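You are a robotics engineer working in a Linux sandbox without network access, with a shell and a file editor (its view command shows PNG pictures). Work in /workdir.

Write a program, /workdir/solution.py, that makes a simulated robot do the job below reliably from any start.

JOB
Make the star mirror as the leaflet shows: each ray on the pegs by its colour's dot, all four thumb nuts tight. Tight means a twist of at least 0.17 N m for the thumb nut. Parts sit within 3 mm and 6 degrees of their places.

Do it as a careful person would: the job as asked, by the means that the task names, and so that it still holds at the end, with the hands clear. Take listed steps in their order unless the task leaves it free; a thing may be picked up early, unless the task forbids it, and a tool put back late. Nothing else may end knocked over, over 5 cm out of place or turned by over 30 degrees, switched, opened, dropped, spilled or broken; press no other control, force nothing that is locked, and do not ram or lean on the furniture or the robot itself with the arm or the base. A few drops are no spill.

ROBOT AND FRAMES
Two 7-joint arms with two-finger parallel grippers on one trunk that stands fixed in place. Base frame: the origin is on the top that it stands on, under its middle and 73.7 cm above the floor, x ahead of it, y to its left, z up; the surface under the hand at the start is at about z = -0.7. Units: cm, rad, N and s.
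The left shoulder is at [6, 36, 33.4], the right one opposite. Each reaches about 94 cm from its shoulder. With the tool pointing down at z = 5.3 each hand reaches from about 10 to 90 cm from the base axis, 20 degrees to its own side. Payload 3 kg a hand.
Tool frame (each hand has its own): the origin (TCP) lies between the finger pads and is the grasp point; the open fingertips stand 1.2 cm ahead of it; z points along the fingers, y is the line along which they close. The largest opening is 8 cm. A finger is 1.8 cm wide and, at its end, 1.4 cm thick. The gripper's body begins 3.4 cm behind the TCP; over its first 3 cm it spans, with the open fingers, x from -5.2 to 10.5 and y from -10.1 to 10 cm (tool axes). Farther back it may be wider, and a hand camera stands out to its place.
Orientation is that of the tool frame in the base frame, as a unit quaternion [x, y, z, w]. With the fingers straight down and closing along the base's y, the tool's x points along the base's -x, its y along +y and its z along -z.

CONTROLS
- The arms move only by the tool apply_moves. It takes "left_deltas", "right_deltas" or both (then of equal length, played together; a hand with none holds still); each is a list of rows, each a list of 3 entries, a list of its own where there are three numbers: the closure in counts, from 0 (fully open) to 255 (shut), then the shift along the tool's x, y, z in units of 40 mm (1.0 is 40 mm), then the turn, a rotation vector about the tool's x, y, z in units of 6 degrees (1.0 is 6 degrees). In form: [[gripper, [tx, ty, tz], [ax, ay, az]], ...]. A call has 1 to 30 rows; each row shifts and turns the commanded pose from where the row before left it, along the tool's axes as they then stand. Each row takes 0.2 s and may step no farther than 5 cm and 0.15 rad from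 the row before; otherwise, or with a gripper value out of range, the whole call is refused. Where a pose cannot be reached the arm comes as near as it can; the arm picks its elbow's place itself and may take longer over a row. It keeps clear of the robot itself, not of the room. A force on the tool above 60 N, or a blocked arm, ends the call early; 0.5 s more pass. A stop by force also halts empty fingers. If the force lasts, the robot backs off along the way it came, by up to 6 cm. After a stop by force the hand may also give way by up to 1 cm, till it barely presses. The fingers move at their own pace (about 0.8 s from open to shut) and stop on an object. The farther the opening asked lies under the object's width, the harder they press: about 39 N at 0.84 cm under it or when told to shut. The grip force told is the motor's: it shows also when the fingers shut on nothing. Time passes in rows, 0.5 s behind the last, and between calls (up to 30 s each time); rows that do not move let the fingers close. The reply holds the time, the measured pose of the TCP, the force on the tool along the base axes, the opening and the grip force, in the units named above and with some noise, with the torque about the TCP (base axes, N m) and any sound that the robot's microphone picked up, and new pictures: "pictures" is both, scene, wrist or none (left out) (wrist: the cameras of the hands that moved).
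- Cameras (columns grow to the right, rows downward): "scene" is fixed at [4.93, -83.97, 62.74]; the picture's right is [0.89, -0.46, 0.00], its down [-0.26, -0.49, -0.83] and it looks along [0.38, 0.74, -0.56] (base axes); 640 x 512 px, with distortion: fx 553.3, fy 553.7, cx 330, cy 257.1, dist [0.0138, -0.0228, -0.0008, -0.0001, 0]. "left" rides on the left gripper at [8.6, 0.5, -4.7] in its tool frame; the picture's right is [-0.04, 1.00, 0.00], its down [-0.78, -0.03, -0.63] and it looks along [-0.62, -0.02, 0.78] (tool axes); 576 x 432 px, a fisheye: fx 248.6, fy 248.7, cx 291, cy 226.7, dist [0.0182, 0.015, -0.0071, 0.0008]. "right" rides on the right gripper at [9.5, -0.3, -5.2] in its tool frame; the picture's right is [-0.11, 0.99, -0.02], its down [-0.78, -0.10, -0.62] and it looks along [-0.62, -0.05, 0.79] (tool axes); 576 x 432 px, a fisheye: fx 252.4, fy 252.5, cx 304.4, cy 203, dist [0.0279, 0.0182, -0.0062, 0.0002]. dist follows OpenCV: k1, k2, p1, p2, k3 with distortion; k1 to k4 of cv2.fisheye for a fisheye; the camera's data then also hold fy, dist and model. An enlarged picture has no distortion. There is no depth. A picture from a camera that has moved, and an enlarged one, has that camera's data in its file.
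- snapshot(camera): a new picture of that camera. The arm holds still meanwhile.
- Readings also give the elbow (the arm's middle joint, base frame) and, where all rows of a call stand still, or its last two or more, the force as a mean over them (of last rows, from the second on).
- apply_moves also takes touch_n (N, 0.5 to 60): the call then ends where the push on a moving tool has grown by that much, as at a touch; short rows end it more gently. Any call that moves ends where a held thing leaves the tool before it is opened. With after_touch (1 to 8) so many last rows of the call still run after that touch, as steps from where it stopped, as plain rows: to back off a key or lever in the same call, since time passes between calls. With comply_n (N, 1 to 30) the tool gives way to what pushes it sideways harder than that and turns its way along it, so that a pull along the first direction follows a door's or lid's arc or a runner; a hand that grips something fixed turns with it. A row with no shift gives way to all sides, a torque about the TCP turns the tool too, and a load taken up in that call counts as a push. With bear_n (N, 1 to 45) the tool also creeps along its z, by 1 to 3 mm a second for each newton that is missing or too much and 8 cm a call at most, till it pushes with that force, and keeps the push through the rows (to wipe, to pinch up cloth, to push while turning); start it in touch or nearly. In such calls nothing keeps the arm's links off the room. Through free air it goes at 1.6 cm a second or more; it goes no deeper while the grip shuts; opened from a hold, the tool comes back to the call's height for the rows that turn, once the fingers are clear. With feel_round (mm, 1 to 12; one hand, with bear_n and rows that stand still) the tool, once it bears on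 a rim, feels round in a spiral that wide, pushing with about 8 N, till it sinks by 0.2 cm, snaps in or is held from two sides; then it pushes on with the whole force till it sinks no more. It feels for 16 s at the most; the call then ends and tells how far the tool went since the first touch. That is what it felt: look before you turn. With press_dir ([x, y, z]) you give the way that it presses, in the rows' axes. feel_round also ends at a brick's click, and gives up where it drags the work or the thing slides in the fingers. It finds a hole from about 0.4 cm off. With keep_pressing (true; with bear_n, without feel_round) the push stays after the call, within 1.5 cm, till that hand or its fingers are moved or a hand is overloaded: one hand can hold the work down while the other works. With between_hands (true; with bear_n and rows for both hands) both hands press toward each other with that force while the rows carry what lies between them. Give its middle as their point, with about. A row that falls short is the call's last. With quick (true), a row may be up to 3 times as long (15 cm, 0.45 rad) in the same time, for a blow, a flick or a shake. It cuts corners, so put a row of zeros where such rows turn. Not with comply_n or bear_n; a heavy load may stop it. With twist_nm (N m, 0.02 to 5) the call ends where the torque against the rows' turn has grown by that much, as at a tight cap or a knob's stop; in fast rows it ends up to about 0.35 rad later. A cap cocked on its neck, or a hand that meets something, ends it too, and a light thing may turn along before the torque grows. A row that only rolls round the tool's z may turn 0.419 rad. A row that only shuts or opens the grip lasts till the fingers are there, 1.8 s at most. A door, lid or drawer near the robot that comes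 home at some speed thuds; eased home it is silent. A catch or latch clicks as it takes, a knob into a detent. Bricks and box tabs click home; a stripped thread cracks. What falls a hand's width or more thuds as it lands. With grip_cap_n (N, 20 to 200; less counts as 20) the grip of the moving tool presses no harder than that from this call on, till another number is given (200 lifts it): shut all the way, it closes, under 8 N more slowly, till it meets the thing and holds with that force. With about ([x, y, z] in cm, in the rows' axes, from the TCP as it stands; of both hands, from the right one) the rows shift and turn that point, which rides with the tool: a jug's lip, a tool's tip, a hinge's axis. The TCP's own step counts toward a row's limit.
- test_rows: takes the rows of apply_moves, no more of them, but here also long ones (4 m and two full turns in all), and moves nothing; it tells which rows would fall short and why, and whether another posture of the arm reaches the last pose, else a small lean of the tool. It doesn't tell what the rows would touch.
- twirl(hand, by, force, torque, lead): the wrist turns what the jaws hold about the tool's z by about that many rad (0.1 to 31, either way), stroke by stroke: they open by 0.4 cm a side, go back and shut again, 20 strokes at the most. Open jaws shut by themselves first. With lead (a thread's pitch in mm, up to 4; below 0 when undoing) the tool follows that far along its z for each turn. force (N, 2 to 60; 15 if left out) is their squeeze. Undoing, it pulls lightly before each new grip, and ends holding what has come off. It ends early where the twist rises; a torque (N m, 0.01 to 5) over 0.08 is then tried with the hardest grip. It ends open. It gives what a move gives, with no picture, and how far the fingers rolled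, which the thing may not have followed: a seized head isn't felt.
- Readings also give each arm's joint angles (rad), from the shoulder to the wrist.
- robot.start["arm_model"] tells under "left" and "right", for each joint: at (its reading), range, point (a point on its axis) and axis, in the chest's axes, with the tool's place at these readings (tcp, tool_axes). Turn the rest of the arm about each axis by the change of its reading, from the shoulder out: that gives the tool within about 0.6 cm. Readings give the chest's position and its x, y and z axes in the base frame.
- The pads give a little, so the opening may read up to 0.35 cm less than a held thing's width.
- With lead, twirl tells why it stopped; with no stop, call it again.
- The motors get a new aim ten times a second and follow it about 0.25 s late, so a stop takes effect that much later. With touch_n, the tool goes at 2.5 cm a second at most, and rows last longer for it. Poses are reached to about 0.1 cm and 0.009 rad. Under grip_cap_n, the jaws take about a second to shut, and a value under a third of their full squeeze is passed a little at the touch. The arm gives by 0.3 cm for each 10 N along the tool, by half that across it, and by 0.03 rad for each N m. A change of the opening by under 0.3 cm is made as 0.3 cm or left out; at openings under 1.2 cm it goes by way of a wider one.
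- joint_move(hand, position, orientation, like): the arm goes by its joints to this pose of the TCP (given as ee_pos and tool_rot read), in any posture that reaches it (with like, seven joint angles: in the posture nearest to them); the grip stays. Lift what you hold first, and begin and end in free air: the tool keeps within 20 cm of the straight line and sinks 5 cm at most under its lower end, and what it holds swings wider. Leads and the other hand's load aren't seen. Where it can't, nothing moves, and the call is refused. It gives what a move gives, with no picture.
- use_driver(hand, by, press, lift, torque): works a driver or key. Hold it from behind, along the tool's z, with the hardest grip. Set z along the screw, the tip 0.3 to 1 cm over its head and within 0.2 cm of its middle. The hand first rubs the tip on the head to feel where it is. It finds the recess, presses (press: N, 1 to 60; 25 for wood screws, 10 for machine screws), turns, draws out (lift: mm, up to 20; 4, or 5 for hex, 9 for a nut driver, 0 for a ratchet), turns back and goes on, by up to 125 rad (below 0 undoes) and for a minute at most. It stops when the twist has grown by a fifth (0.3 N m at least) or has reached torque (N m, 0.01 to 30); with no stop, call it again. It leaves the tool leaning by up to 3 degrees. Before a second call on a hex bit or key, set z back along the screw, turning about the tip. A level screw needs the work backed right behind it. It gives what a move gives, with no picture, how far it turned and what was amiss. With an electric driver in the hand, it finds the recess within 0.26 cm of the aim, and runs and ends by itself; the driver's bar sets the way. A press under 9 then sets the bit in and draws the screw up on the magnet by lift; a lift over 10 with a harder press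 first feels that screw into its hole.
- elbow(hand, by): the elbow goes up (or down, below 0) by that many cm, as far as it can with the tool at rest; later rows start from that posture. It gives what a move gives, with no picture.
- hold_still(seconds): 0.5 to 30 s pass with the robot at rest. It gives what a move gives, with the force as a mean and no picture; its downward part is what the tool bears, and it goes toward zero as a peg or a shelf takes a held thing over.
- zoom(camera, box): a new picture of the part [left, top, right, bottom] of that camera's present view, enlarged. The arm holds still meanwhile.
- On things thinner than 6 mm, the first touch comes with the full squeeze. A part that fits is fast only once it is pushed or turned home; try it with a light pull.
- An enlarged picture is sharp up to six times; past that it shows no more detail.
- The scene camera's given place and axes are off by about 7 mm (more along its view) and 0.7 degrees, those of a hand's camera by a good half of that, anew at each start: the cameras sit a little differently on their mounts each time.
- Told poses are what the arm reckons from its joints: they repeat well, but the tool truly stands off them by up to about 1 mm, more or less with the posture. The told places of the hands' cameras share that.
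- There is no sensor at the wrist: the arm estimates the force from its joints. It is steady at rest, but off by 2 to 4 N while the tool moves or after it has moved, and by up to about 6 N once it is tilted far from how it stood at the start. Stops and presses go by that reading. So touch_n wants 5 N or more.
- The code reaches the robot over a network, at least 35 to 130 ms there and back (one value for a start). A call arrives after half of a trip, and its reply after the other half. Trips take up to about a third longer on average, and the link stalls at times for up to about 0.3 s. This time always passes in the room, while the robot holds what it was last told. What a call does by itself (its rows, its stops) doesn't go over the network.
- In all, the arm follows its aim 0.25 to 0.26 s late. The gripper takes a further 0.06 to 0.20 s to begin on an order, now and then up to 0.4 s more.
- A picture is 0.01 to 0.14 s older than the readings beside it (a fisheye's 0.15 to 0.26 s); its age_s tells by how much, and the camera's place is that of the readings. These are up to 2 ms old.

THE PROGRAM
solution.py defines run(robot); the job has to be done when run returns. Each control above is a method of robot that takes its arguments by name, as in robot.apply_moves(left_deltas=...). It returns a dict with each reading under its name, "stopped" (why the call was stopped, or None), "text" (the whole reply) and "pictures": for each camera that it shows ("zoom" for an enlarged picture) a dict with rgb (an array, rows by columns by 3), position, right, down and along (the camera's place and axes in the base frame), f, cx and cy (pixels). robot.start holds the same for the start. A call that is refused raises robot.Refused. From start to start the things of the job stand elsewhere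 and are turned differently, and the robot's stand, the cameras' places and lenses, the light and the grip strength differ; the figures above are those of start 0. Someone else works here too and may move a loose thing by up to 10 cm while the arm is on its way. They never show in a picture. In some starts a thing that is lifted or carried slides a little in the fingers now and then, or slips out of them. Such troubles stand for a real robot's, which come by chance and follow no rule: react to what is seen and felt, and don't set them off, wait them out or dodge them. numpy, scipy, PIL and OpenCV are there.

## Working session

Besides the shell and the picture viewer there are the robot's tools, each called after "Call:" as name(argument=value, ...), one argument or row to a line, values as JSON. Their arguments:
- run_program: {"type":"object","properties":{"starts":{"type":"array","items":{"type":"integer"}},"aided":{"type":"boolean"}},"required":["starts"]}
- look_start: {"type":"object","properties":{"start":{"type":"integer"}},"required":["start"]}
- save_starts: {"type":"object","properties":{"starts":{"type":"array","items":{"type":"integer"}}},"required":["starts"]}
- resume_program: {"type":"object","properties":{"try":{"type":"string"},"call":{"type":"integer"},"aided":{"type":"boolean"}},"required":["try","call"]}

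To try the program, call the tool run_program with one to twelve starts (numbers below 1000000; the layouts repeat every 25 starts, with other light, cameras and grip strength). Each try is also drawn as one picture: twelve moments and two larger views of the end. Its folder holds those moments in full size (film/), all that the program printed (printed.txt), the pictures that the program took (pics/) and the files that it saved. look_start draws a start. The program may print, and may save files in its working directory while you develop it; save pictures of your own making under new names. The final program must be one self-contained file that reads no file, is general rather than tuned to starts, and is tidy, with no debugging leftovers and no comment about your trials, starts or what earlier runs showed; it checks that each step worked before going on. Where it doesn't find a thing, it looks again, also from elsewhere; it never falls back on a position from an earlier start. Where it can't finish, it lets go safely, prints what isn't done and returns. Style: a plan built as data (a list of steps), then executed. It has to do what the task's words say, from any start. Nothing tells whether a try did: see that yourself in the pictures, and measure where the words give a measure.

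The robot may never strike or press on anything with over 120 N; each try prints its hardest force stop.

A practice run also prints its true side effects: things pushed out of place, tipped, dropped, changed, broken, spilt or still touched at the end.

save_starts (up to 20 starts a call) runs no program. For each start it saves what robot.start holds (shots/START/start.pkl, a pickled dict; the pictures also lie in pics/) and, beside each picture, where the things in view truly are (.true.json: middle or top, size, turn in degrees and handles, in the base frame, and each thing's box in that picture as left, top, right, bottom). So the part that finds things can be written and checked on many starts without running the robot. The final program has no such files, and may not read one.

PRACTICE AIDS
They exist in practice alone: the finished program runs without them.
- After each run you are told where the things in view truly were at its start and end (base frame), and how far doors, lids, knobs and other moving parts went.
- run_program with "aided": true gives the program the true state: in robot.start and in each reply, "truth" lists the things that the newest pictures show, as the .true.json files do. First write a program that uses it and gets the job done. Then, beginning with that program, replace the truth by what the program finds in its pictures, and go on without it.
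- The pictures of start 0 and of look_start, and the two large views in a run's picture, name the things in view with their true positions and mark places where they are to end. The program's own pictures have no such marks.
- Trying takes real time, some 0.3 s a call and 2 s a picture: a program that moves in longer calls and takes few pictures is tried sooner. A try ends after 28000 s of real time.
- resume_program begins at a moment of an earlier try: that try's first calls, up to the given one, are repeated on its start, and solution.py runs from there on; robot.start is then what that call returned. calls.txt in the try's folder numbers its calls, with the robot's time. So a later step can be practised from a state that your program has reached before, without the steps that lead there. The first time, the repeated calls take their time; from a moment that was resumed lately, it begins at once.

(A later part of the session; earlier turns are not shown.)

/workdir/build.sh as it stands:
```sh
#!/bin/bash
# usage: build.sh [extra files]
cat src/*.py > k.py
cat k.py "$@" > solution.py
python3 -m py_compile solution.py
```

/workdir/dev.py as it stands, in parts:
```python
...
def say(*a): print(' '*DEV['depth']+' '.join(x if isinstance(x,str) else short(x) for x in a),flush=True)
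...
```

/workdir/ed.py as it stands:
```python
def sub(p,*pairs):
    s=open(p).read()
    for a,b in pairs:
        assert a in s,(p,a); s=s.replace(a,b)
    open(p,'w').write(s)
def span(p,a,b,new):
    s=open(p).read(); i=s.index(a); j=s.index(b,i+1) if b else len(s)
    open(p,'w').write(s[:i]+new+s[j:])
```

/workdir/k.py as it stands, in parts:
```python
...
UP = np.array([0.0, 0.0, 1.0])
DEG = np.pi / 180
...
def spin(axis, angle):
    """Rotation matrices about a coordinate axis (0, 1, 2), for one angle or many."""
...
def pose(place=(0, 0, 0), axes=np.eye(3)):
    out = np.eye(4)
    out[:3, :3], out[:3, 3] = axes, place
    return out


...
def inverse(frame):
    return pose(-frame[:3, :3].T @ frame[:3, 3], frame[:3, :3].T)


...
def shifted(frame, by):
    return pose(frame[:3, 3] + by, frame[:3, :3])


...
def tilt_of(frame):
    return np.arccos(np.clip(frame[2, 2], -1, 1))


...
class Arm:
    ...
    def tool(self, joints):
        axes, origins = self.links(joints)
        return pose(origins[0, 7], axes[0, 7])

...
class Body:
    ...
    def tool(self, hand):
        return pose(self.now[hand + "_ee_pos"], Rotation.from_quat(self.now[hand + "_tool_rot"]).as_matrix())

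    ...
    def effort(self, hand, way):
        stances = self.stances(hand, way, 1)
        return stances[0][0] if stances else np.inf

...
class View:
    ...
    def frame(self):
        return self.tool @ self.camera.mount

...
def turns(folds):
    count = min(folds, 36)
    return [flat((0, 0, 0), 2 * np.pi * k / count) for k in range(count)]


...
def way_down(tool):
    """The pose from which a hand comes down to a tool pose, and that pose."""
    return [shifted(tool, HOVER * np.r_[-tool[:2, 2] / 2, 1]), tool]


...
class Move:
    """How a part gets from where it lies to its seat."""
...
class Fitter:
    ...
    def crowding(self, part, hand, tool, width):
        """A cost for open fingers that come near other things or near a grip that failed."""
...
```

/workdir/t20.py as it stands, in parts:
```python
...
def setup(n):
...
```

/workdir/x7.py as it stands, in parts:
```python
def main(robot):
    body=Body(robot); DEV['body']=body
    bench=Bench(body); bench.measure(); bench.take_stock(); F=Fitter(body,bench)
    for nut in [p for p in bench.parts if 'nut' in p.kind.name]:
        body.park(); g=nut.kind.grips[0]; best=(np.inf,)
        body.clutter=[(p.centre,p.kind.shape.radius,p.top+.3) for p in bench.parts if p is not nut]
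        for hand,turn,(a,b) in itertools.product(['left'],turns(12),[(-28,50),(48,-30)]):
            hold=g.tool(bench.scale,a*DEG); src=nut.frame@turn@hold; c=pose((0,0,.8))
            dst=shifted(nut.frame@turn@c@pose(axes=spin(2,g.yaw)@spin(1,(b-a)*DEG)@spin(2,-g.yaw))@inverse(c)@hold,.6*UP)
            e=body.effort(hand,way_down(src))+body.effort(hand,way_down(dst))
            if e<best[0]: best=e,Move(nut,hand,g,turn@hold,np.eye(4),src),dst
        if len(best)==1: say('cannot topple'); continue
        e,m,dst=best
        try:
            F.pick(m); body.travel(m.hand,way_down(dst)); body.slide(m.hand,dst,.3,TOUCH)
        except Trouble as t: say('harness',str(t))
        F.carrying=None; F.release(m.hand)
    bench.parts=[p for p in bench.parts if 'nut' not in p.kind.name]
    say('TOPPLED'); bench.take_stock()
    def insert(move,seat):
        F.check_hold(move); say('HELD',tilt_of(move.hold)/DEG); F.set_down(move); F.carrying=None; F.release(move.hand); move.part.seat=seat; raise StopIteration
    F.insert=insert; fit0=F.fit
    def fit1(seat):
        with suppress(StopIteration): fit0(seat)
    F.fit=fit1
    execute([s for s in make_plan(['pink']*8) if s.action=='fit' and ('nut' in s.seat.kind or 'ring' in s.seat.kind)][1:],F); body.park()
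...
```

```bash
cd /workdir && grep -c "cannot topple" runs/051*/log.txt; python - <<'E'
from ed import *
sub('x7.py',("for hand,turn,(a,b) in itertools.product(['left'],turns(12),[(-28,50),(48,-30)]):","for hand,turn,(a,b),h in itertools.product(['left'],turns(12),[(-20,64)],(1.2,1.8,2.5)):"),
(".6*UP)","h*UP)"),("e=body.effort(hand,way_down(src))","e=20*h+body.effort(hand,way_down(src))"),
("for p in bench.parts if p is not nut]","for p in bench.parts if p is not nut and 'nut' in p.kind.name]"))
E
cat > t58.py <<'E'
from t20 import *
for n in (1,9,4):
  R,body,bench,F=setup(n)
  for nut in [p for p in bench.parts if 'nut' in p.kind.name]:
    g=nut.kind.grips[0]; best=(np.inf,)
    body.clutter=[(p.centre,p.kind.shape.radius,p.top+.3) for p in bench.parts if p is not nut and 'nut' in p.kind.name]
    for hand,turn,(a,b),h in itertools.product(['left'],turns(12),[(-20,64)],(1.2,1.8,2.5)):
        hold=g.tool(bench.scale,a*DEG); src=nut.frame@turn@hold; c=pose((0,0,.8))
        dst=shifted(nut.frame@turn@c@pose(axes=spin(2,g.yaw)@spin(1,(b-a)*DEG)@spin(2,-g.yaw))@inverse(c)@hold,h*UP)
        e=20*h+body.effort(hand,way_down(src))+body.effort(hand,way_down(dst))
        if e<best[0]: best=e,h,180-tilt_of(dst)/DEG
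    print(n,best)
E
./build.sh dev.py x7.py; python t58.py
```

```text
runs/051_start1/log.txt:4
runs/051_start14/log.txt:4
runs/051_start9/log.txt:4
1 (inf,)
1 (inf,)
1 (inf,)
1 (inf,)
9 (inf,)
9 (inf,)
9 (inf,)
9 (inf,)
4 (inf,)
4 (inf,)
4 (inf,)
4 (inf,)
```

```bash
cd /workdir && cat > t58.py <<'E'
from t20 import *
for n in (1,9):
  R,body,bench,F=setup(n)
  for nut in [p for p in bench.parts if 'nut' in p.kind.name]:
    g=nut.kind.grips[0]; hand='left'
    print(n,np.array([min(body.effort(hand,way_down(shifted(nut.frame@t@g.tool(.95,a*DEG),h*UP))) for t in turns(12)) for a,h in ((0,0),(-10,0),(-20,0),(50,1),(64,2.5),(70,3),(75,4),(80,5),(-45,4))]))
E
python t58.py
```

```text
1 [4.95 3.52 2.27 0.87 1.6  2.31 1.12 0.24  inf]
1 [10.01  2.67  2.87   inf   inf   inf   inf  2.73  6.33]
1 [4.64 1.9  1.56 0.87 1.61 2.32 1.12 0.26 4.38]
1 [0.34 0.38 1.35  inf  inf  inf  inf 3.6  4.78]
9 [4.6  3.55 1.67 0.59 1.32 2.03 0.84 0.26 7.84]
9 [2.22 1.77 1.34 5.27  inf  inf 8.04 2.08 4.66]
9 [4.79 1.71 1.22 0.61 1.34 2.06 0.86 0.3  7.84]
9 [1.07 0.59 0.58 0.65 1.64 2.15 1.24 0.67 7.86]
```

```bash
cd /workdir && python - <<'E'
from ed import *
span('x7.py',"        for hand,turn,(a,b),h","        try:","""        hand='left'; hold=g.tool(bench.scale,-20*DEG)
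        turn=min(turns(12),key=lambda t:body.effort(hand,way_down(nut.frame@t@hold))+F.crowding(nut,hand,nut.frame@t@hold,2.3))
        m=Move(nut,hand,g,turn@hold,np.eye(4),nut.frame@turn@hold)
        dst=min((shifted(nut.frame@t@g.tool(bench.scale,64*DEG),h*UP) for t in turns(12) for h in (.5,1,1.5,2.5)),key=lambda d:20*d[2,3]+body.effort(hand,way_down(d)))
        if body.effort(hand,way_down(dst))==np.inf: say('cannot topple'); continue
""")
E
./build.sh dev.py x7.py
```

```text
(no output)
```

Call:
run_program(
  starts=[4,9],
)

```text
start 4: the program ran to its end; ended at 382 s after 270 calls; force stops 0; side effects: none; picture: runs/052_start4/film.png
truly, at the start (base frame, cm): forked ray middle [33.7, 22.7, 1.6], turned -5.0 degrees; forked ray middle [34.7, 30.9, 1.6], turned -14.0 degrees; forked ray middle [48.2, 21.1, 1.6], turned 5.0 degrees; forked ray middle [29.1, -13.9, 1.6], turned -24.0 degrees; forked ray middle [49.5, 29.5, 1.6], turned 159.0 degrees; forked ray middle [27.9, -22.1, 1.6], turned 168.0 degrees; forked ray middle [42.2, -23.9, 1.6], turned -1.0 degrees; forked ray middle [42.8, -15.9, 1.6], turned -8.0 degrees; hanger strap middle [51.1, 39.2, 1.6], turned -70.0 degrees; round mirror middle [27.6, -34.5, 1.5], turned -120.0 degrees; clamp ring middle [40.8, -34.0, 1.7], turned -107.0 degrees; thumb nut middle [31.2, 39.9, 1.3], turned 88.0 degrees; thumb nut middle [36.3, 41.4, 1.3], turned -161.0 degrees; thumb nut middle [38.7, 36.0, 1.3], turned -40.0 degrees; thumb nut middle [53.1, 46.9, 0.4], turned -80.0 degrees; leaflet middle [65.2, -4.1, 13.5], turned -98.0 degrees
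truly, at the end (base frame, cm): forked ray middle [33.7, 22.7, 1.6], turned -5.0 degrees; forked ray middle [34.7, 30.9, 1.6], turned -14.0 degrees; forked ray middle [48.1, 21.1, 1.6], turned 5.0 degrees; forked ray middle [29.1, -13.9, 1.6], turned -24.0 degrees; forked ray middle [49.5, 29.5, 1.6], turned 159.0 degrees; forked ray middle [27.9, -22.1, 1.6], turned 168.0 degrees; forked ray middle [42.2, -23.9, 1.6], turned -1.0 degrees; forked ray middle [42.8, -15.9, 1.6], turned -8.0 degrees; hanger strap middle [51.1, 39.2, 1.6], turned -70.0 degrees; round mirror middle [27.6, -34.5, 1.5], turned -120.0 degrees; clamp ring middle [40.8, -34.0, 1.7], turned -107.0 degrees; thumb nut middle [33.5, 43.0, 1.3], turned -104.0 degrees; thumb nut middle [35.2, 38.3, 1.3], turned 171.0 degrees; thumb nut middle [40.1, 34.9, 1.3], turned 4.0 degrees; thumb nut middle [53.1, 47.0, 0.4], turned -81.0 degrees

start 9: the program ran to its end; ended at 451 s after 349 calls; force stops 0; side effects: none; picture: runs/052_start9/film.png
truly, at the start (base frame, cm): forked ray middle [46.2, 24.6, 1.6], turned 168.0 degrees; forked ray middle [27.9, -17.2, 1.6], turned 162.0 degrees; forked ray middle [31.4, 18.9, 1.6], turned 173.0 degrees; forked ray middle [41.4, -18.9, 1.6], turned -176.0 degrees; forked ray middle [41.2, -26.2, 1.6], turned -3.0 degrees; forked ray middle [32.2, 26.6, 1.6], turned 176.0 degrees; forked ray middle [45.9, 16.9, 1.6], turned 10.0 degrees; forked ray middle [27.5, -25.5, 1.6], turned 12.0 degrees; hanger strap middle [47.4, 34.4, 1.6], turned 89.0 degrees; round mirror middle [25.0, -43.9, 0.6], turned -163.0 degrees; clamp ring middle [40.0, -36.1, 1.7], turned -99.0 degrees; thumb nut middle [32.2, 35.8, 1.3], turned -37.0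 degrees; thumb nut middle [36.2, 45.2, 0.5], turned -109.0 degrees; thumb nut middle [35.4, 32.8, 1.3], turned -98.0 degrees; thumb nut middle [41.8, 38.6, 1.3], turned 90.0 degrees; leaflet middle [64.7, -3.1, 13.2], turned -96.0 degrees
truly, at the end (base frame, cm): forked ray middle [46.2, 24.6, 1.6], turned 168.0 degrees; forked ray middle [27.9, -17.2, 1.6], turned 162.0 degrees; forked ray middle [31.4, 18.9, 1.6], turned 173.0 degrees; forked ray middle [41.4, -18.9, 1.6], turned -176.0 degrees; forked ray middle [41.2, -26.2, 1.6], turned -3.0 degrees; forked ray middle [32.2, 26.6, 1.6], turned 176.0 degrees; forked ray middle [45.9, 16.9, 1.6], turned 10.0 degrees; forked ray middle [27.5, -25.5, 1.6], turned 12.0 degrees; hanger strap middle [47.4, 34.4, 1.6], turned 89.0 degrees; round mirror middle [25.0, -43.9, 0.6], turned -163.0 degrees; clamp ring middle [40.0, -36.1, 1.7], turned -99.0 degrees; thumb nut middle [30.7, 36.6, 1.3], turned 124.0 degrees; thumb nut middle [36.2, 45.3, 0.5], turned -108.0 degrees; thumb nut middle [34.0, 33.6, 1.3], turned 42.0 degrees; thumb nut middle [38.5, 37.9, 1.3], turned -63.0 degrees
```

```bash
cd /workdir && for s in 4 9; do echo == $s; sed -n '/TOPPLED/,$p' runs/052_start$s/log.txt | grep -v "S0\.[0-4]\|survey\|!!\|choose\|recover\|closed" | cut -c1-105 | head -50; done
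```

```text
== 4
TOPPLED
 locate #151 thumb nut <39.98 34.96 0.74 y-26.3 t0.0> -> S0.80<40.02 34.94 0.40 y-25.1 t0.2> d [ 0.04 -0.
 locate #152 thumb nut <30.99 39.15 0.74 y11.6 t0.0> -> S0.80<31.30 38.88 0.89 y11.4 t19.8> d [  0.25  -0
 locate #153 thumb nut <36.37 38.67 0.74 y-26.3 t0.0> -> S0.83<37.33 38.86 1.88 y-76.1 t89.7> d [  0.77  
 locate #154 thumb nut <52.48 46.64 0.74 y11.6 t0.0> -> S0.88<52.99 46.90 -0.07 y9.9 t0.3> d [ 0.55  0.15
fit  thumb nut at 0 @207 #154
 pick  {left thumb nut<52.99 46.90 -0.07 y9.9 t0.0> <0.00 0.00 1.73 y-165.0 t0.0>} @207 #154
  locate #158 thumb nut <52.99 46.90 -0.07 y9.9 t0.0> -> S0.87<53.08 46.92 -0.19 y10.1 t0.1> d [ 0.09  0.
  locate #161 thumb nut <53.08 46.92 -0.19 y10.1 t0.0> -> S0.87<53.06 46.92 -0.18 y10.1 t0.1> d [-0.02  0
    #163 apply_moves stopped in row 9 (left hand): the force on the tool changed by as much as was asked;
 locate #167 thumb nut <53.10 46.91 6.20 y10.0 t0.2> -> S0.87<53.07 46.94 5.81 y9.7 t0.1> d [-0.02  0.04 
 HELD 179.84
 set_down  {left thumb nut<53.06 46.92 -0.18 y10.1 t0.0> <0.04 -0.03 2.08 y-164.7 t0.2>} @225 #167
    #169 apply_moves stopped in row 21 (left hand): the force on the tool changed by as much as was asked
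fit  thumb nut at 180 @233 #171
 pick  {left thumb nut<31.30 38.88 0.89 y11.4 t19.8> <0.00 0.00 1.87 y135.0 t10.0>} @236 #172
  ODD posture [-0.82  0.06  0.31  2.85 -2.36 -0.17  1.25] [-0.89  0.08  0.43  2.81 -2.54 -0.17  1.47]
Trouble: the thumb nut is not seen where it was expected
  locate #191 thumb nut <33.48 43.02 0.74 y-26.3 t0.0> -> S0.88<33.39 43.01 0.63 y-23.2 t0.8> d [-0.08 -0
fit  thumb nut at 180 @263 #191
 pick  {left thumb nut<33.40 43.01 0.63 y-23.2 t0.0> <0.00 0.00 1.87 y-135.0 t10.0>} @263 #191
  locate #195 thumb nut <33.40 43.01 0.63 y-23.2 t0.0> -> S0.81<33.44 43.09 0.31 y-24.4 t0.1> d [ 0.01  0
  locate #198 thumb nut <33.44 43.09 0.31 y-24.4 t0.0> -> S0.82<33.43 43.07 0.30 y-24.4 t0.1> d [-0.01 -0
 locate #204 thumb nut <33.82 43.19 6.35 y-24.6 t0.1> -> S0.91<33.65 43.14 6.26 y-44.2 t2.9> d [ -0.14  -
 HELD 169.96
 set_down  {left thumb nut<33.43 43.07 0.30 y-24.4 t0.0> <0.13 0.17 1.95 y-115.5 t10.0>} @281 #204
  ODD posture [-0.3  -0.05  0.05  2.95  0.05  0.41  0.05] [-0.16 -0.05 -0.1   2.95  0.03  0.42  0.07]
    #206 apply_moves stopped in row 21 (left hand): the force on the tool changed by as much as was asked
fit  thumb nut at 90 @290 #208
 pick  {left thumb nut<40.02 34.93 0.40 y-25.1 t0.0> <0.00 0.00 1.73 y135.0 t0.0>} @293 #209
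  locate #213 thumb nut <40.02 34.93 0.40 y-25.1 t0.0> -> S0.85<40.06 34.94 0.27 y-25.3 t0.1> d [ 0.03  0
  locate #216 thumb nut <40.06 34.94 0.27 y-25.3 t0.0> -> S0.82<40.05 34.91 0.28 y-25.3 t0.1> d [ 0.   -0
 locate #222 thumb nut <40.02 34.95 6.29 y-25.6 t0.2> -> S0.78<40.00 35.00 6.29 y-25.4 t0.3> d [-0.04  0.
 HELD 179.84
 set_down  {left thumb nut<40.05 34.91 0.28 y-25.3 t0.0> <0.05 -0.03 1.72 y134.8 t0.2>} @308 #222
    #224 apply_moves stopped in row 21 (left hand): the force on the tool changed by as much as was asked
fit  thumb nut at 270 @318 #226
 tip_back  thumb nut<37.33 38.86 1.88 y-76.1 t89.7> @321 #227
  locate #232 thumb nut <37.33 38.86 1.88 y-76.1 t89.7> -> S0.92<37.32 38.85 1.85 y-76.6 t90.0> d [ -0.01
Trouble: no thumb nut lay ready to be gripped
  locate #249 thumb nut <34.97 38.32 0.74 y-7.3 t0.0> -> S0.91<34.91 38.32 0.79 y-8.9 t0.3> d [-0.05 -0.0
fit  thumb nut at 270 @354 #249
 pick  {left thumb nut<34.92 38.32 0.79 y-8.9 t0.0> <0.00 0.00 1.87 y-165.0 t10.0>} @354 #249
  locate #253 thumb nut <34.92 38.32 0.79 y-8.9 t0.0> -> S0.92<34.92 38.28 0.70 y-9.1 t0.0> d [ 0.01 -0.0
  locate #256 thumb nut <34.92 38.28 0.70 y-9.1 t0.0> -> S0.93<34.92 38.29 0.69 y-9.1 t0.1> d [-0.    0.0
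 locate #262 thumb nut <35.37 38.30 6.71 y-9.1 t0.3> -> S0.92<35.39 38.33 6.71 y-9.4 t0.2> d [ 0.01  0.03
 HELD 169.77
 set_down  {left thumb nut<34.92 38.29 0.69 y-9.1 t0.0> <0.00 -0.01 1.86 y-164.8 t10.2>} @370 #262
The star mirror is assembled and its four nuts are tight.
END 332 381.5 227 MB
== 9
TOPPLED
 locate #147 thumb nut <33.88 33.62 0.74 y-25.3 t0.0> -> S0.92<33.87 33.66 0.67 y-17.6 t0.2> d [-0.03  0.
 locate #148 thumb nut <39.37 37.06 0.74 y-5.9 t0.0> -> S0.66<39.43 36.35 3.33 y46.7 t86.7> d [  0.13  -0
 locate #149 thumb nut <31.56 36.01 0.74 y-5.9 t0.0> -> S0.50<31.39 36.49 0.44 y20.9 t41.0> d [-0.22  0.4
 locate #155 thumb nut <35.88 45.09 0.74 y13.5 t0.0> -> S0.81<36.12 45.28 -0.14 y12.0 t0.4> d [ 0.27  0.1
 locate #159 thumb nut <31.80 35.99 0.04 y-25.3 t0.0> -> S0.52<31.46 36.26 0.09 y-44.1 t55.7> d [ -0.42  
 locate #171 thumb nut <39.58 37.04 0.74 y-25.3 t0.0> -> S0.50<40.27 37.11 1.31 y-33.3 t53.5> d [  0.6   
 locate #179 thumb nut <39.79 37.09 0.74 y13.5 t0.0> -> S0.51<40.27 37.04 1.35 y24.8 t53.7> d [  0.46  -0
 locate #180 thumb nut <35.54 41.74 0.74 y13.5 t0.0> -> S0.50<36.11 43.29 1.21 y22.7 t40.4> d [  0.93   1
 locate #231 thumb nut <39.90 37.18 0.74 y13.5 t0.0> -> S0.51<39.66 36.48 1.83 y12.0 t46.1> d [ -0.4   -0
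 locate #232 thumb nut <31.80 36.37 0.74 y-25.3 t0.0> -> S0.86<31.21 36.13 1.85 y62.2 t89.8> d [-0.43 -0.
fit  thumb nut at 0 @245 #232
 pick  {left thumb nut<36.12 45.28 -0.14 y12.0 t0.0> <0.00 0.00 1.85 y-135.0 t10.0>} @282 #234
  locate #238 thumb nut <36.12 45.28 -0.14 y12.0 t0.0> -> S0.85<36.18 45.22 -0.12 y11.6 t0.1> d [ 0.05 -0
  locate #241 thumb nut <36.18 45.22 -0.12 y11.6 t0.0> -> S0.88<36.18 45.21 -0.14 y11.6 t0.1> d [-0.01 -0
 locate #247 thumb nut <36.49 45.70 5.91 y11.8 t0.2> -> S0.91<36.48 45.72 5.88 y12.0 t0.4> d [-0.01  0.02
 HELD 169.89
 set_down  {left thumb nut<36.18 45.21 -0.14 y11.6 t0.0> <0.03 -0.04 1.86 y-135.2 t10.1>} @297 #247
    #249 apply_moves stopped in row 21 (left hand): the force on the tool changed by as much as was asked
fit  thumb nut at 180 @306 #251
 pick  {left thumb nut<33.87 33.66 0.67 y-17.6 t0.0> <0.00 0.00 1.85 y165.0 t10.0>} @309 #252
  locate #256 thumb nut <33.87 33.66 0.67 y-17.6 t0.0> -> S0.93<33.85 33.65 0.72 y-17.6 t0.2> d [-0.01 -0
  locate #260 thumb nut <33.85 33.65 0.72 y-17.6 t0.0> -> S0.93<33.87 33.62 0.69 y-17.6 t0.1> d [ 0.03 -0
 locate #266 thumb nut <34.29 33.29 6.75 y-17.5 t0.1> -> S0.92<34.27 33.35 6.71 y-17.8 t0.2> d [-0.04  0.
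 HELD 170.08
 set_down  {left thumb nut<33.87 33.62 0.69 y-17.6 t0.0> <0.04 -0.03 1.87 y165.2 t9.9>} @325 #266
    #268 apply_moves stopped in row 21 (left hand): the force on the tool changed by as much as was asked
fit  thumb nut at 90 @334 #270
 tip_back  thumb nut<31.21 36.13 1.85 y62.2 t89.8> @337 #271
  locate #276 thumb nut <31.21 36.13 1.85 y62.2 t89.8> -> S0.89<31.18 36.16 1.78 y62.9 t89.7> d [ 0.07  0
 tip_back  thumb nut<39.43 36.35 3.33 y46.7 t86.7> @354 #282
  locate #285 thumb nut <39.43 36.35 3.33 y46.7 t86.7> -> S0.81<40.21 36.38 1.73 y50.3 t90.0> d [-0.4   1
Trouble: no thumb nut lay ready to be gripped
  locate #299 thumb nut <38.43 37.88 0.74 y-25.3 t0.0> -> S0.92<38.45 37.95 0.65 y-32.1 t0.2> d [-0.02  0
  locate #300 thumb nut <30.68 36.51 0.74 y-25.3 t0.0> -> S0.91<30.68 36.56 0.68 y-26.6 t0.5> d [-0.02  0
fit  thumb nut at 90 @379 #300
 pick  {left thumb nut<30.69 36.57 0.68 y-26.6 t0.0> <0.00 0.00 1.71 y-15.0 t0.0>} @379 #300
  locate #306 thumb nut <30.69 36.57 0.68 y-26.6 t0.0> -> S0.94<30.69 36.54 0.70 y-26.4 t0.2> d [ 0.02 -0
  ODD allows False 2.84
Trouble: the thumb nut lies so that it needs another grip
fit  thumb nut at 90 @391 #307
 ODD refused joint_move it found no way there; nothing moved [-0.8   0.21  0.93  2.69  2.63 -0.36 -0.12] 
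 pick  {left thumb nut<30.69 36.54 0.70 y-26.4 t0.0> <0.00 0.00 1.95 y-135.0 t20.0>} @398 #310
  locate #313 thumb nut <30.69 36.54 0.70 y-26.4 t0.0> -> S0.91<30.68 36.55 0.67 y-26.4 t0.0> d [-0.02  0
  locate #316 thumb nut <30.68 36.55 0.67 y-26.4 t0.0> -> S0.90<30.66 36.56 0.70 y-26.4 t0.1> d [-0.02 -0
 locate #322 thumb nut <31.63 36.89 6.84 y-26.1 t0.2> -> S0.86<31.62 36.93 6.74 y-26.3 t0.2> d [-0.03  0.
 HELD 160.14
 set_down  {left thumb nut<30.66 36.56 0.70 y-26.4 t0.0> <0.02 -0.04 2.03 y-135.0 t19.9>} @412 #322
    #324 apply_moves stopped in row 21 (left hand): the force on the tool changed by as much as was asked
fit  thumb nut at 270 @421 #326
```

```bash
cd /workdir && wc -l src/*.py && cat build.sh && cat src/c_body.py
```

```text
  106 src/a_head.py
  101 src/b_kin.py
  299 src/c_body.py
  135 src/d_shape.py
  125 src/e_kit.py
  137 src/f_vision.py
  173 src/g_find.py
  256 src/h_bench.py
  332 src/i_work.py
   74 src/j_plan.py
 1738 total
#!/bin/bash
# usage: build.sh [extra files]
cat src/*.py > k.py
cat k.py "$@" > solution.py
python3 -m py_compile solution.py
# ---------------------------------------------------------------- moving

TIP = 1.2           # from the TCP to the fingertips
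FINGER_WIDTH, FINGER_DEPTH = 1.8, 1.4
TABLE = -0.7        # about where the table top is
TOUCH = 6           # N; the push that counts as a touch
STILL = [0.0, 0.0, 0.0]
LOOKOUTS = np.array([(27, 34, 43), (40, 29, 33), (27, 25, 43)])     # for the left hand, the best first
LOOKOUT_SHIFTS = ((0, 0, 0), (5, -13, -6), (2, 3, -10))


class Body:
    """Moves both arms and keeps them clear of each other and of the room."""

    def __init__(self, robot):
        self.robot = robot
        self.now = dict(robot.start)
        chest = np.array(self.now["chest position"])
        self.arms = {hand: Arm(self.now["arm_model"][hand], chest) for hand in HANDS}
        self.aim = {hand: self.tool(hand) for hand in HANDS}
        self.closure = dict.fromkeys(HANDS, 0)
        self.load = {hand: np.zeros((0, 3)) for hand in HANDS}
        self.room = None        # the backboard's pose, which tells where the mat, leaflet and walls are
        self.clutter = []       # the centre, radius and top of each loose part
        self.rested = True
        self.random = np.random.default_rng(0)

    def call(self, name, **arguments):
        try:
            reply = getattr(self.robot, name)(**arguments)
        except self.robot.Refused as refusal:
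            raise Refusal(str(refusal)) from refusal
        self.now.update(reply)
        self.rested = name in ("hold_still", "snapshot", "zoom")
        return reply

    def tool(self, hand):
        return pose(self.now[hand + "_ee_pos"], Rotation.from_quat(self.now[hand + "_tool_rot"]).as_matrix())

    def joints(self, hand):
        return np.array(self.now[hand + "_joint angles"])

    def width(self, hand):
        return self.now[hand + "_width"]

    def twist(self, hand):
        return self.now[hand + "_moment"][2]

    def clearance(self, hand, joints):
        """The room that each posture leaves beyond the safety margins; below 0 is too close."""
        other = HANDS[hand == "left"]
        balls = self.arms[hand].balls(joints)
        outer, upper = LINK >= 4, LINK <= 1

        def outside(*distances):
            return norm(np.maximum(np.stack(distances, -1), 0))

        def from_post(centre, radius, top):
            return outside(norm(balls[..., :2] - centre[:2]) - radius, balls[..., 2] - top)

        def from_base(shoulder):
            column = from_post(shoulder, 0, shoulder[2]) - 8.6 - BERTH
            return np.minimum(column, from_post(shoulder - (7, 0, 0), 0, 4) - 12.5)

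        def from_balls(mine, centres, radii):
            return (norm(mine[:, :, None] - centres[:, None]) - radii).min(2)

        own = np.where(upper, np.inf, from_base(self.arms[hand].shoulder))
        own[:, outer] = np.minimum(own[:, outer], from_balls(balls[:, outer], balls[:, upper], RADIUS[upper] + 5))
        x, y, z = np.moveaxis(balls, -1, 0)
        shelf, mast = np.minimum(76, 91 - x / 2) - z, np.hypot(x + 0.18 * (z - 10), y) - 4
        foot = np.minimum(from_post((0, 0), 5.7, 5), outside(x - 7, np.abs(y) - 3.2, z - 11)) - 0.8
        gaps = [own, shelf, mast, foot, from_base(self.arms[other].shoulder),
                from_balls(balls, self.arms[other].balls(self.joints(other)), RADIUS + 4),
                norm(balls - self.tool(other)[:3, 3]) - 9]
        if self.room is None:
            leftmost = (self.arms["left"].balls(self.joints("left"))[0, :, 1] + RADIUS).max()
            gaps += [leftmost + 3 - y, outside(x + 4, 46 - y)]      # a wall may stand close by the left arm
        else:
            x, y, z = np.moveaxis(apply(inverse(self.room), balls), -1, 0)
            centre = self.room[:3, 3]
            leaflet = np.maximum.reduce([0.82 * (15.5 - x) + 0.57 * (z + 1.5), np.abs(y) - 29, z - 30])
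            mat = outside(np.abs(x) - 16.5, np.abs(y) - 43.5, z - 0.2)
            posts = self.clutter + [(centre, 14.5, centre[2] + 0.6), (centre, 9.6, centre[2] + 1.0)]
            posts += [(stud, 1.4, centre[2] + 2.6) for stud in apply(self.room, polar(STUD_CIRCLE, STUD_ANGLES))]
            ground = np.minimum.reduce([z + 1.9, mat] + [from_post(*post) for post in posts])
            walls = np.where(LINK > 0, np.minimum(34 - x, 58 - y), np.inf)
            gaps += [leaflet, walls, RADIUS + 3 * (ground - RADIUS)]
        return (np.minimum.reduce(gaps) - RADIUS).min(1)

    def stances(self, hand, way, count=4):
        """Good postures for the first pose of a way, from which the arm can follow all of it.

        Returns (cost, joints) pairs, the best first.
        """
        arm = self.arms[hand]
        first = arm.postures(way[0])
        first = first[(arm.slack(first).min(1) > 0.04) & (np.abs(first[:, [0, 2]]).max(1) < 2.3)]
        first = first[::len(first) // 90 + 1]
        joints, room, slack = first, np.full(len(first), np.inf), np.full(first.shape, np.inf)
        for tool in way:
            if not len(first):
                return []
            joints, reached = arm.follow(joints, tool[:3, 3], tool[:3, :3])
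            room, slack = np.minimum(room, self.clearance(hand, joints)), np.minimum(slack, arm.slack(joints))
            keep = reached & (room > 0) & (slack.min(1) > 0.04) & (joints[:, 3] > 0.75)
            first, joints, room, slack = first[keep], joints[keep], room[keep], slack[keep]
        cost = (np.interp(room, (0, 0.5, 3), (8, 2.5, 0)) + 6 * np.maximum(0, 0.3 - slack).sum(1) + first[:, 2] ** 2
                + 0.4 * first[:, 4] ** 2 + 3 * np.maximum(0, 1.3 - first[:, 3])
                + 0.1 * np.abs(first - self.joints(hand)).sum(1))
        best = []
        for k in np.argsort(cost):
            if len(best) < count and all(np.abs(first[k] - taken).max() > 0.3 for _, taken in best):
                best.append((cost[k], first[k]))
        return best

    def allows(self, hand, tool):
        """Whether the arm gets from its posture to a pose nearby, using up part of its margins at most."""
        joints, reached = self.arms[hand].follow(self.joints(hand), tool[:3, 3], tool[:3, :3])
        return reached[0] and self.clearance(hand, joints)[0] > -1.5

    def effort(self, hand, way):
        stances = self.stances(hand, way, 1)
        return stances[0][0] if stances else np.inf

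    def easiest(self, hand, ways):
        return min(ways, key=lambda way: self.effort(hand, way))

    def tip_corners(self, hand):
        reach = self.width(hand) / 2 + FINGER_DEPTH
        return np.array([(x * FINGER_WIDTH / 2, y * reach, TIP) for x in (-1, 1) for y in (-1, 1)])

    def fingertips(self, hand):
        return apply(self.tool(hand), self.tip_corners(hand))

    def lowest(self, hand, joints):
        """The height of the lowest point of the fingers and of what they hold."""
        axes, origins = self.arms[hand].links(joints)
        return origins[:, 7, 2] + (axes[:, 7, 2] @ np.vstack([self.tip_corners(hand), self.load[hand]]).T).min(1)

    def passable(self, hand, start, end, floor, ceiling, room):
        """Whether an even move of the joints keeps clear, within a band of heights, and near a straight line."""
        between = np.linspace(start, end, int(np.abs(end - start).max() / 0.06) + 2)
        low, places = self.lowest(hand, between), self.arms[hand].links(between)[1][:, 7]
        direct = norm(places - np.linspace(places[0], places[-1], len(places))).max() < 17
        return (direct and max(floor, min(low[0], low[-1]) - 3) <= low.min() and low.max() <= ceiling
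                and self.clearance(hand, between).min() >= room)

    def route(self, hand, end, tries):
        """A few postures that lead to the given one through free air, or None.

        Paths grow at random from both ends until two of them can be joined.
        """
        arm, ends = self.arms[hand], np.array([self.joints(hand), end])
        heights = self.lowest(hand, ends)
        floor = min(heights.min() - 0.5, TABLE + (5.5 if self.room is not None else 30))
        room = min(0, self.clearance(hand, ends).min() - 0.1)
        box = np.maximum(ends.min(0) - 0.7, arm.low + 0.05), np.minimum(ends.max(0) + 0.7, arm.high - 0.05)
        trees = [[ends[0]]], [[ends[1]]]

        def free(a, b):
            return self.passable(hand, a, b, floor, heights.max() + 4 + k / 20, room)

        def nearest(tree, joints):
            return tree[np.argmin(norm([path[-1] for path in tree] - joints))]

        for k in range(tries):
            grown, other = trees[k % 2], trees[1 - k % 2]
            if k:
                lure = self.random.uniform(*box)
                path = nearest(grown, lure)
                joints = path[-1] + self.random.uniform(0.2, 1) * unit(lure - path[-1])
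                if arm.slack(joints).min() < 0.04 or not free(path[-1], joints):
                    continue
                grown.append(path + [joints])
            path = nearest(other, grown[-1][-1])
            if free(grown[-1][-1], path[-1]):
                way, kept = (grown[-1] + path[::-1])[::(-1) ** k], []
                while len(way) > 1:
                    way = way[max([1] + [j for j in range(2, len(way)) if free(way[0], way[j])]):]
                    kept.append(way[0])
                return kept
        return None

    def swing(self, hand, joints, halvings=4):
        """Moves the joints evenly to a posture; in shorter stretches, if the robot finds no way at once."""
        tool = self.arms[hand].tool(joints)
        try:
            reply = self.call("joint_move", hand=hand, position=tool[:3, 3].tolist(), like=joints.tolist(),
                              orientation=Rotation.from_matrix(tool[:3, :3]).as_quat().tolist())
        except Refusal:
            if not halvings:
                raise
            for end in ((self.joints(hand) + joints) / 2, joints):
                self.swing(hand, end, halvings - 1)
            return
        self.aim[hand] = self.tool(hand) if reply["stopped"] else tool
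        if reply["stopped"]:
            raise Trouble(reply["stopped"])

    def travel(self, hand, way, *other_ways):
        """Takes the hand to the first pose of a way, or else of another, in a posture that suits the rest of it."""
        stances = [stance for option in (way, *other_ways) for stance in self.stances(hand, option)]
        for tries, (_, end) in itertools.product((300, 1500), stances):
            route = self.route(hand, end, tries)
            try:
                for joints in route or []:
                    self.swing(hand, joints)
            except Refusal:
                continue
            if route:
                return
        raise Trouble(f"the {hand} arm finds no clear way to {np.round(way[0][:3, 3])}")

    def rows(self, hand, goal, step):
        start = self.aim[hand]
        whole = gap(start, goal)
        count = int(max(norm(whole[:3]) / step, norm(whole[3:]) / 0.1)) + 1
        marks = [start @ nudge(whole * k / count) for k in range(count + 1)]
        steps = [gap(a, b) for a, b in zip(marks, marks[1:])]
        return [[self.closure[hand], (s[:3] / 4).tolist(), (s[3:] / (6 * DEG)).tolist()] for s in steps]

    def slide(self, hand, goal, step=1.5, touch=None):
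        """Moves the tool in a straight line. With touch (N), tells whether it met something."""
        start, rows = self.aim[hand], self.rows(hand, goal, step)
        options = {"touch_n": touch} if touch else {}
        for k in range(0, len(rows), 30):
            stopped = self.call("apply_moves", **{hand + "_deltas": rows[k:k + 30]}, **options)["stopped"]
            if stopped:
                whole, done = gap(start, goal), gap(start, self.tool(hand))
                self.aim[hand] = start @ nudge(whole * (done @ whole) / (whole @ whole + 1e-9))
                if touch and "as was asked" in stopped:
                    return True
                raise Trouble(stopped)
        short = norm(gap(goal, self.tool(hand))[:3]) > (1.0 if touch else 0.5)
        self.aim[hand] = self.tool(hand) if short else goal
        if short:
            raise Trouble(f"the {hand} arm fell short of {np.round(goal[:3, 3], 1)}")
        return False

    def settle(self, hand, goal):
        """Brings the tool as near to a pose in free air as the motors' steps allow.

        Returns the pose that had to be commanded for that.
        """
        self.slide(hand, goal)
        for _ in range(4):
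            miss = goal[:3, 3] - self.tool(hand)[:3, 3]
            far = np.abs(miss) > (0.055, 0.055, 0.1)
            if not far.any():
                break
            self.slide(hand, shifted(self.aim[hand], far * (miss - 0.025 * np.sign(miss))))
        return self.aim[hand]

    def roll(self, hand, angle):
        """Turns the tool about its own axis."""
        count = int(abs(angle) / 0.4) + 1
        row = [self.closure[hand], STILL, [0.0, 0.0, angle / count / (6 * DEG)]]
        stopped = self.call("apply_moves", **{hand + "_deltas": [row] * count})["stopped"]
        self.aim[hand] = self.aim[hand] @ flat((0, 0, 0), angle)
        if stopped or norm(gap(self.aim[hand], self.tool(hand))[3:]) > 0.1:
            self.aim[hand] = self.tool(hand)
            raise Trouble(stopped or f"the {hand} wrist can turn no farther")

    def wait(self, hand, **options):
        self.call("apply_moves", **{hand + "_deltas": [[self.closure[hand], STILL, STILL]]}, **options)

    def rest(self, hand):
        """Lets the arm come to rest, since a picture is a little older than the readings."""
        if not self.rested:
            self.wait(hand)

    def open_to(self, hand, width, **options):
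        closure = int(round(np.clip(255 * (1 - width / 8), 0, 255)))
        if closure != self.closure[hand] or abs(self.width(hand) - width) > 0.2:
            self.closure[hand] = closure
            self.wait(hand, **options)

    def park(self, shift=(0, 0, 0)):
        """Takes each hand up on its own side, with its camera facing the table.

        As long as the room is unknown, an arm that is stretched out first draws back low, toward its base.
        """
        middle = 0 if self.room is None else self.room[1, 3]
        for hand in sorted(HANDS, key=lambda hand: SIDE[hand] * (self.tool(hand)[1, 3] - middle)):
            side, reach = SIDE[hand], (self.tool(hand)[:3, 3] - self.arms[hand].shoulder) * (1, 1, 0)
            if self.room is None and norm(reach) > 44:
                self.slide(hand, shifted(self.aim[hand], 43 * unit(reach) - reach), 3)
            places = (LOOKOUTS + shift + (0, max(0, side * middle - 8), 0)) * (1, side, 1)
            if norm(places - self.tool(hand)[:3, 3]).min() > 1 or self.clearance(hand, self.joints(hand))[0] < -0.5:
                self.travel(hand, *([pointing_down(place, 0, 20 * DEG)] for place in places))

    def rise(self, hand, height):
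        """Lifts the fingers and their load straight up to a height, if they are under it."""
        lack = height - self.lowest(hand, self.joints(hand))[0]
        if lack > 0.3:
            self.slide(hand, shifted(self.aim[hand], lack * UP))
```

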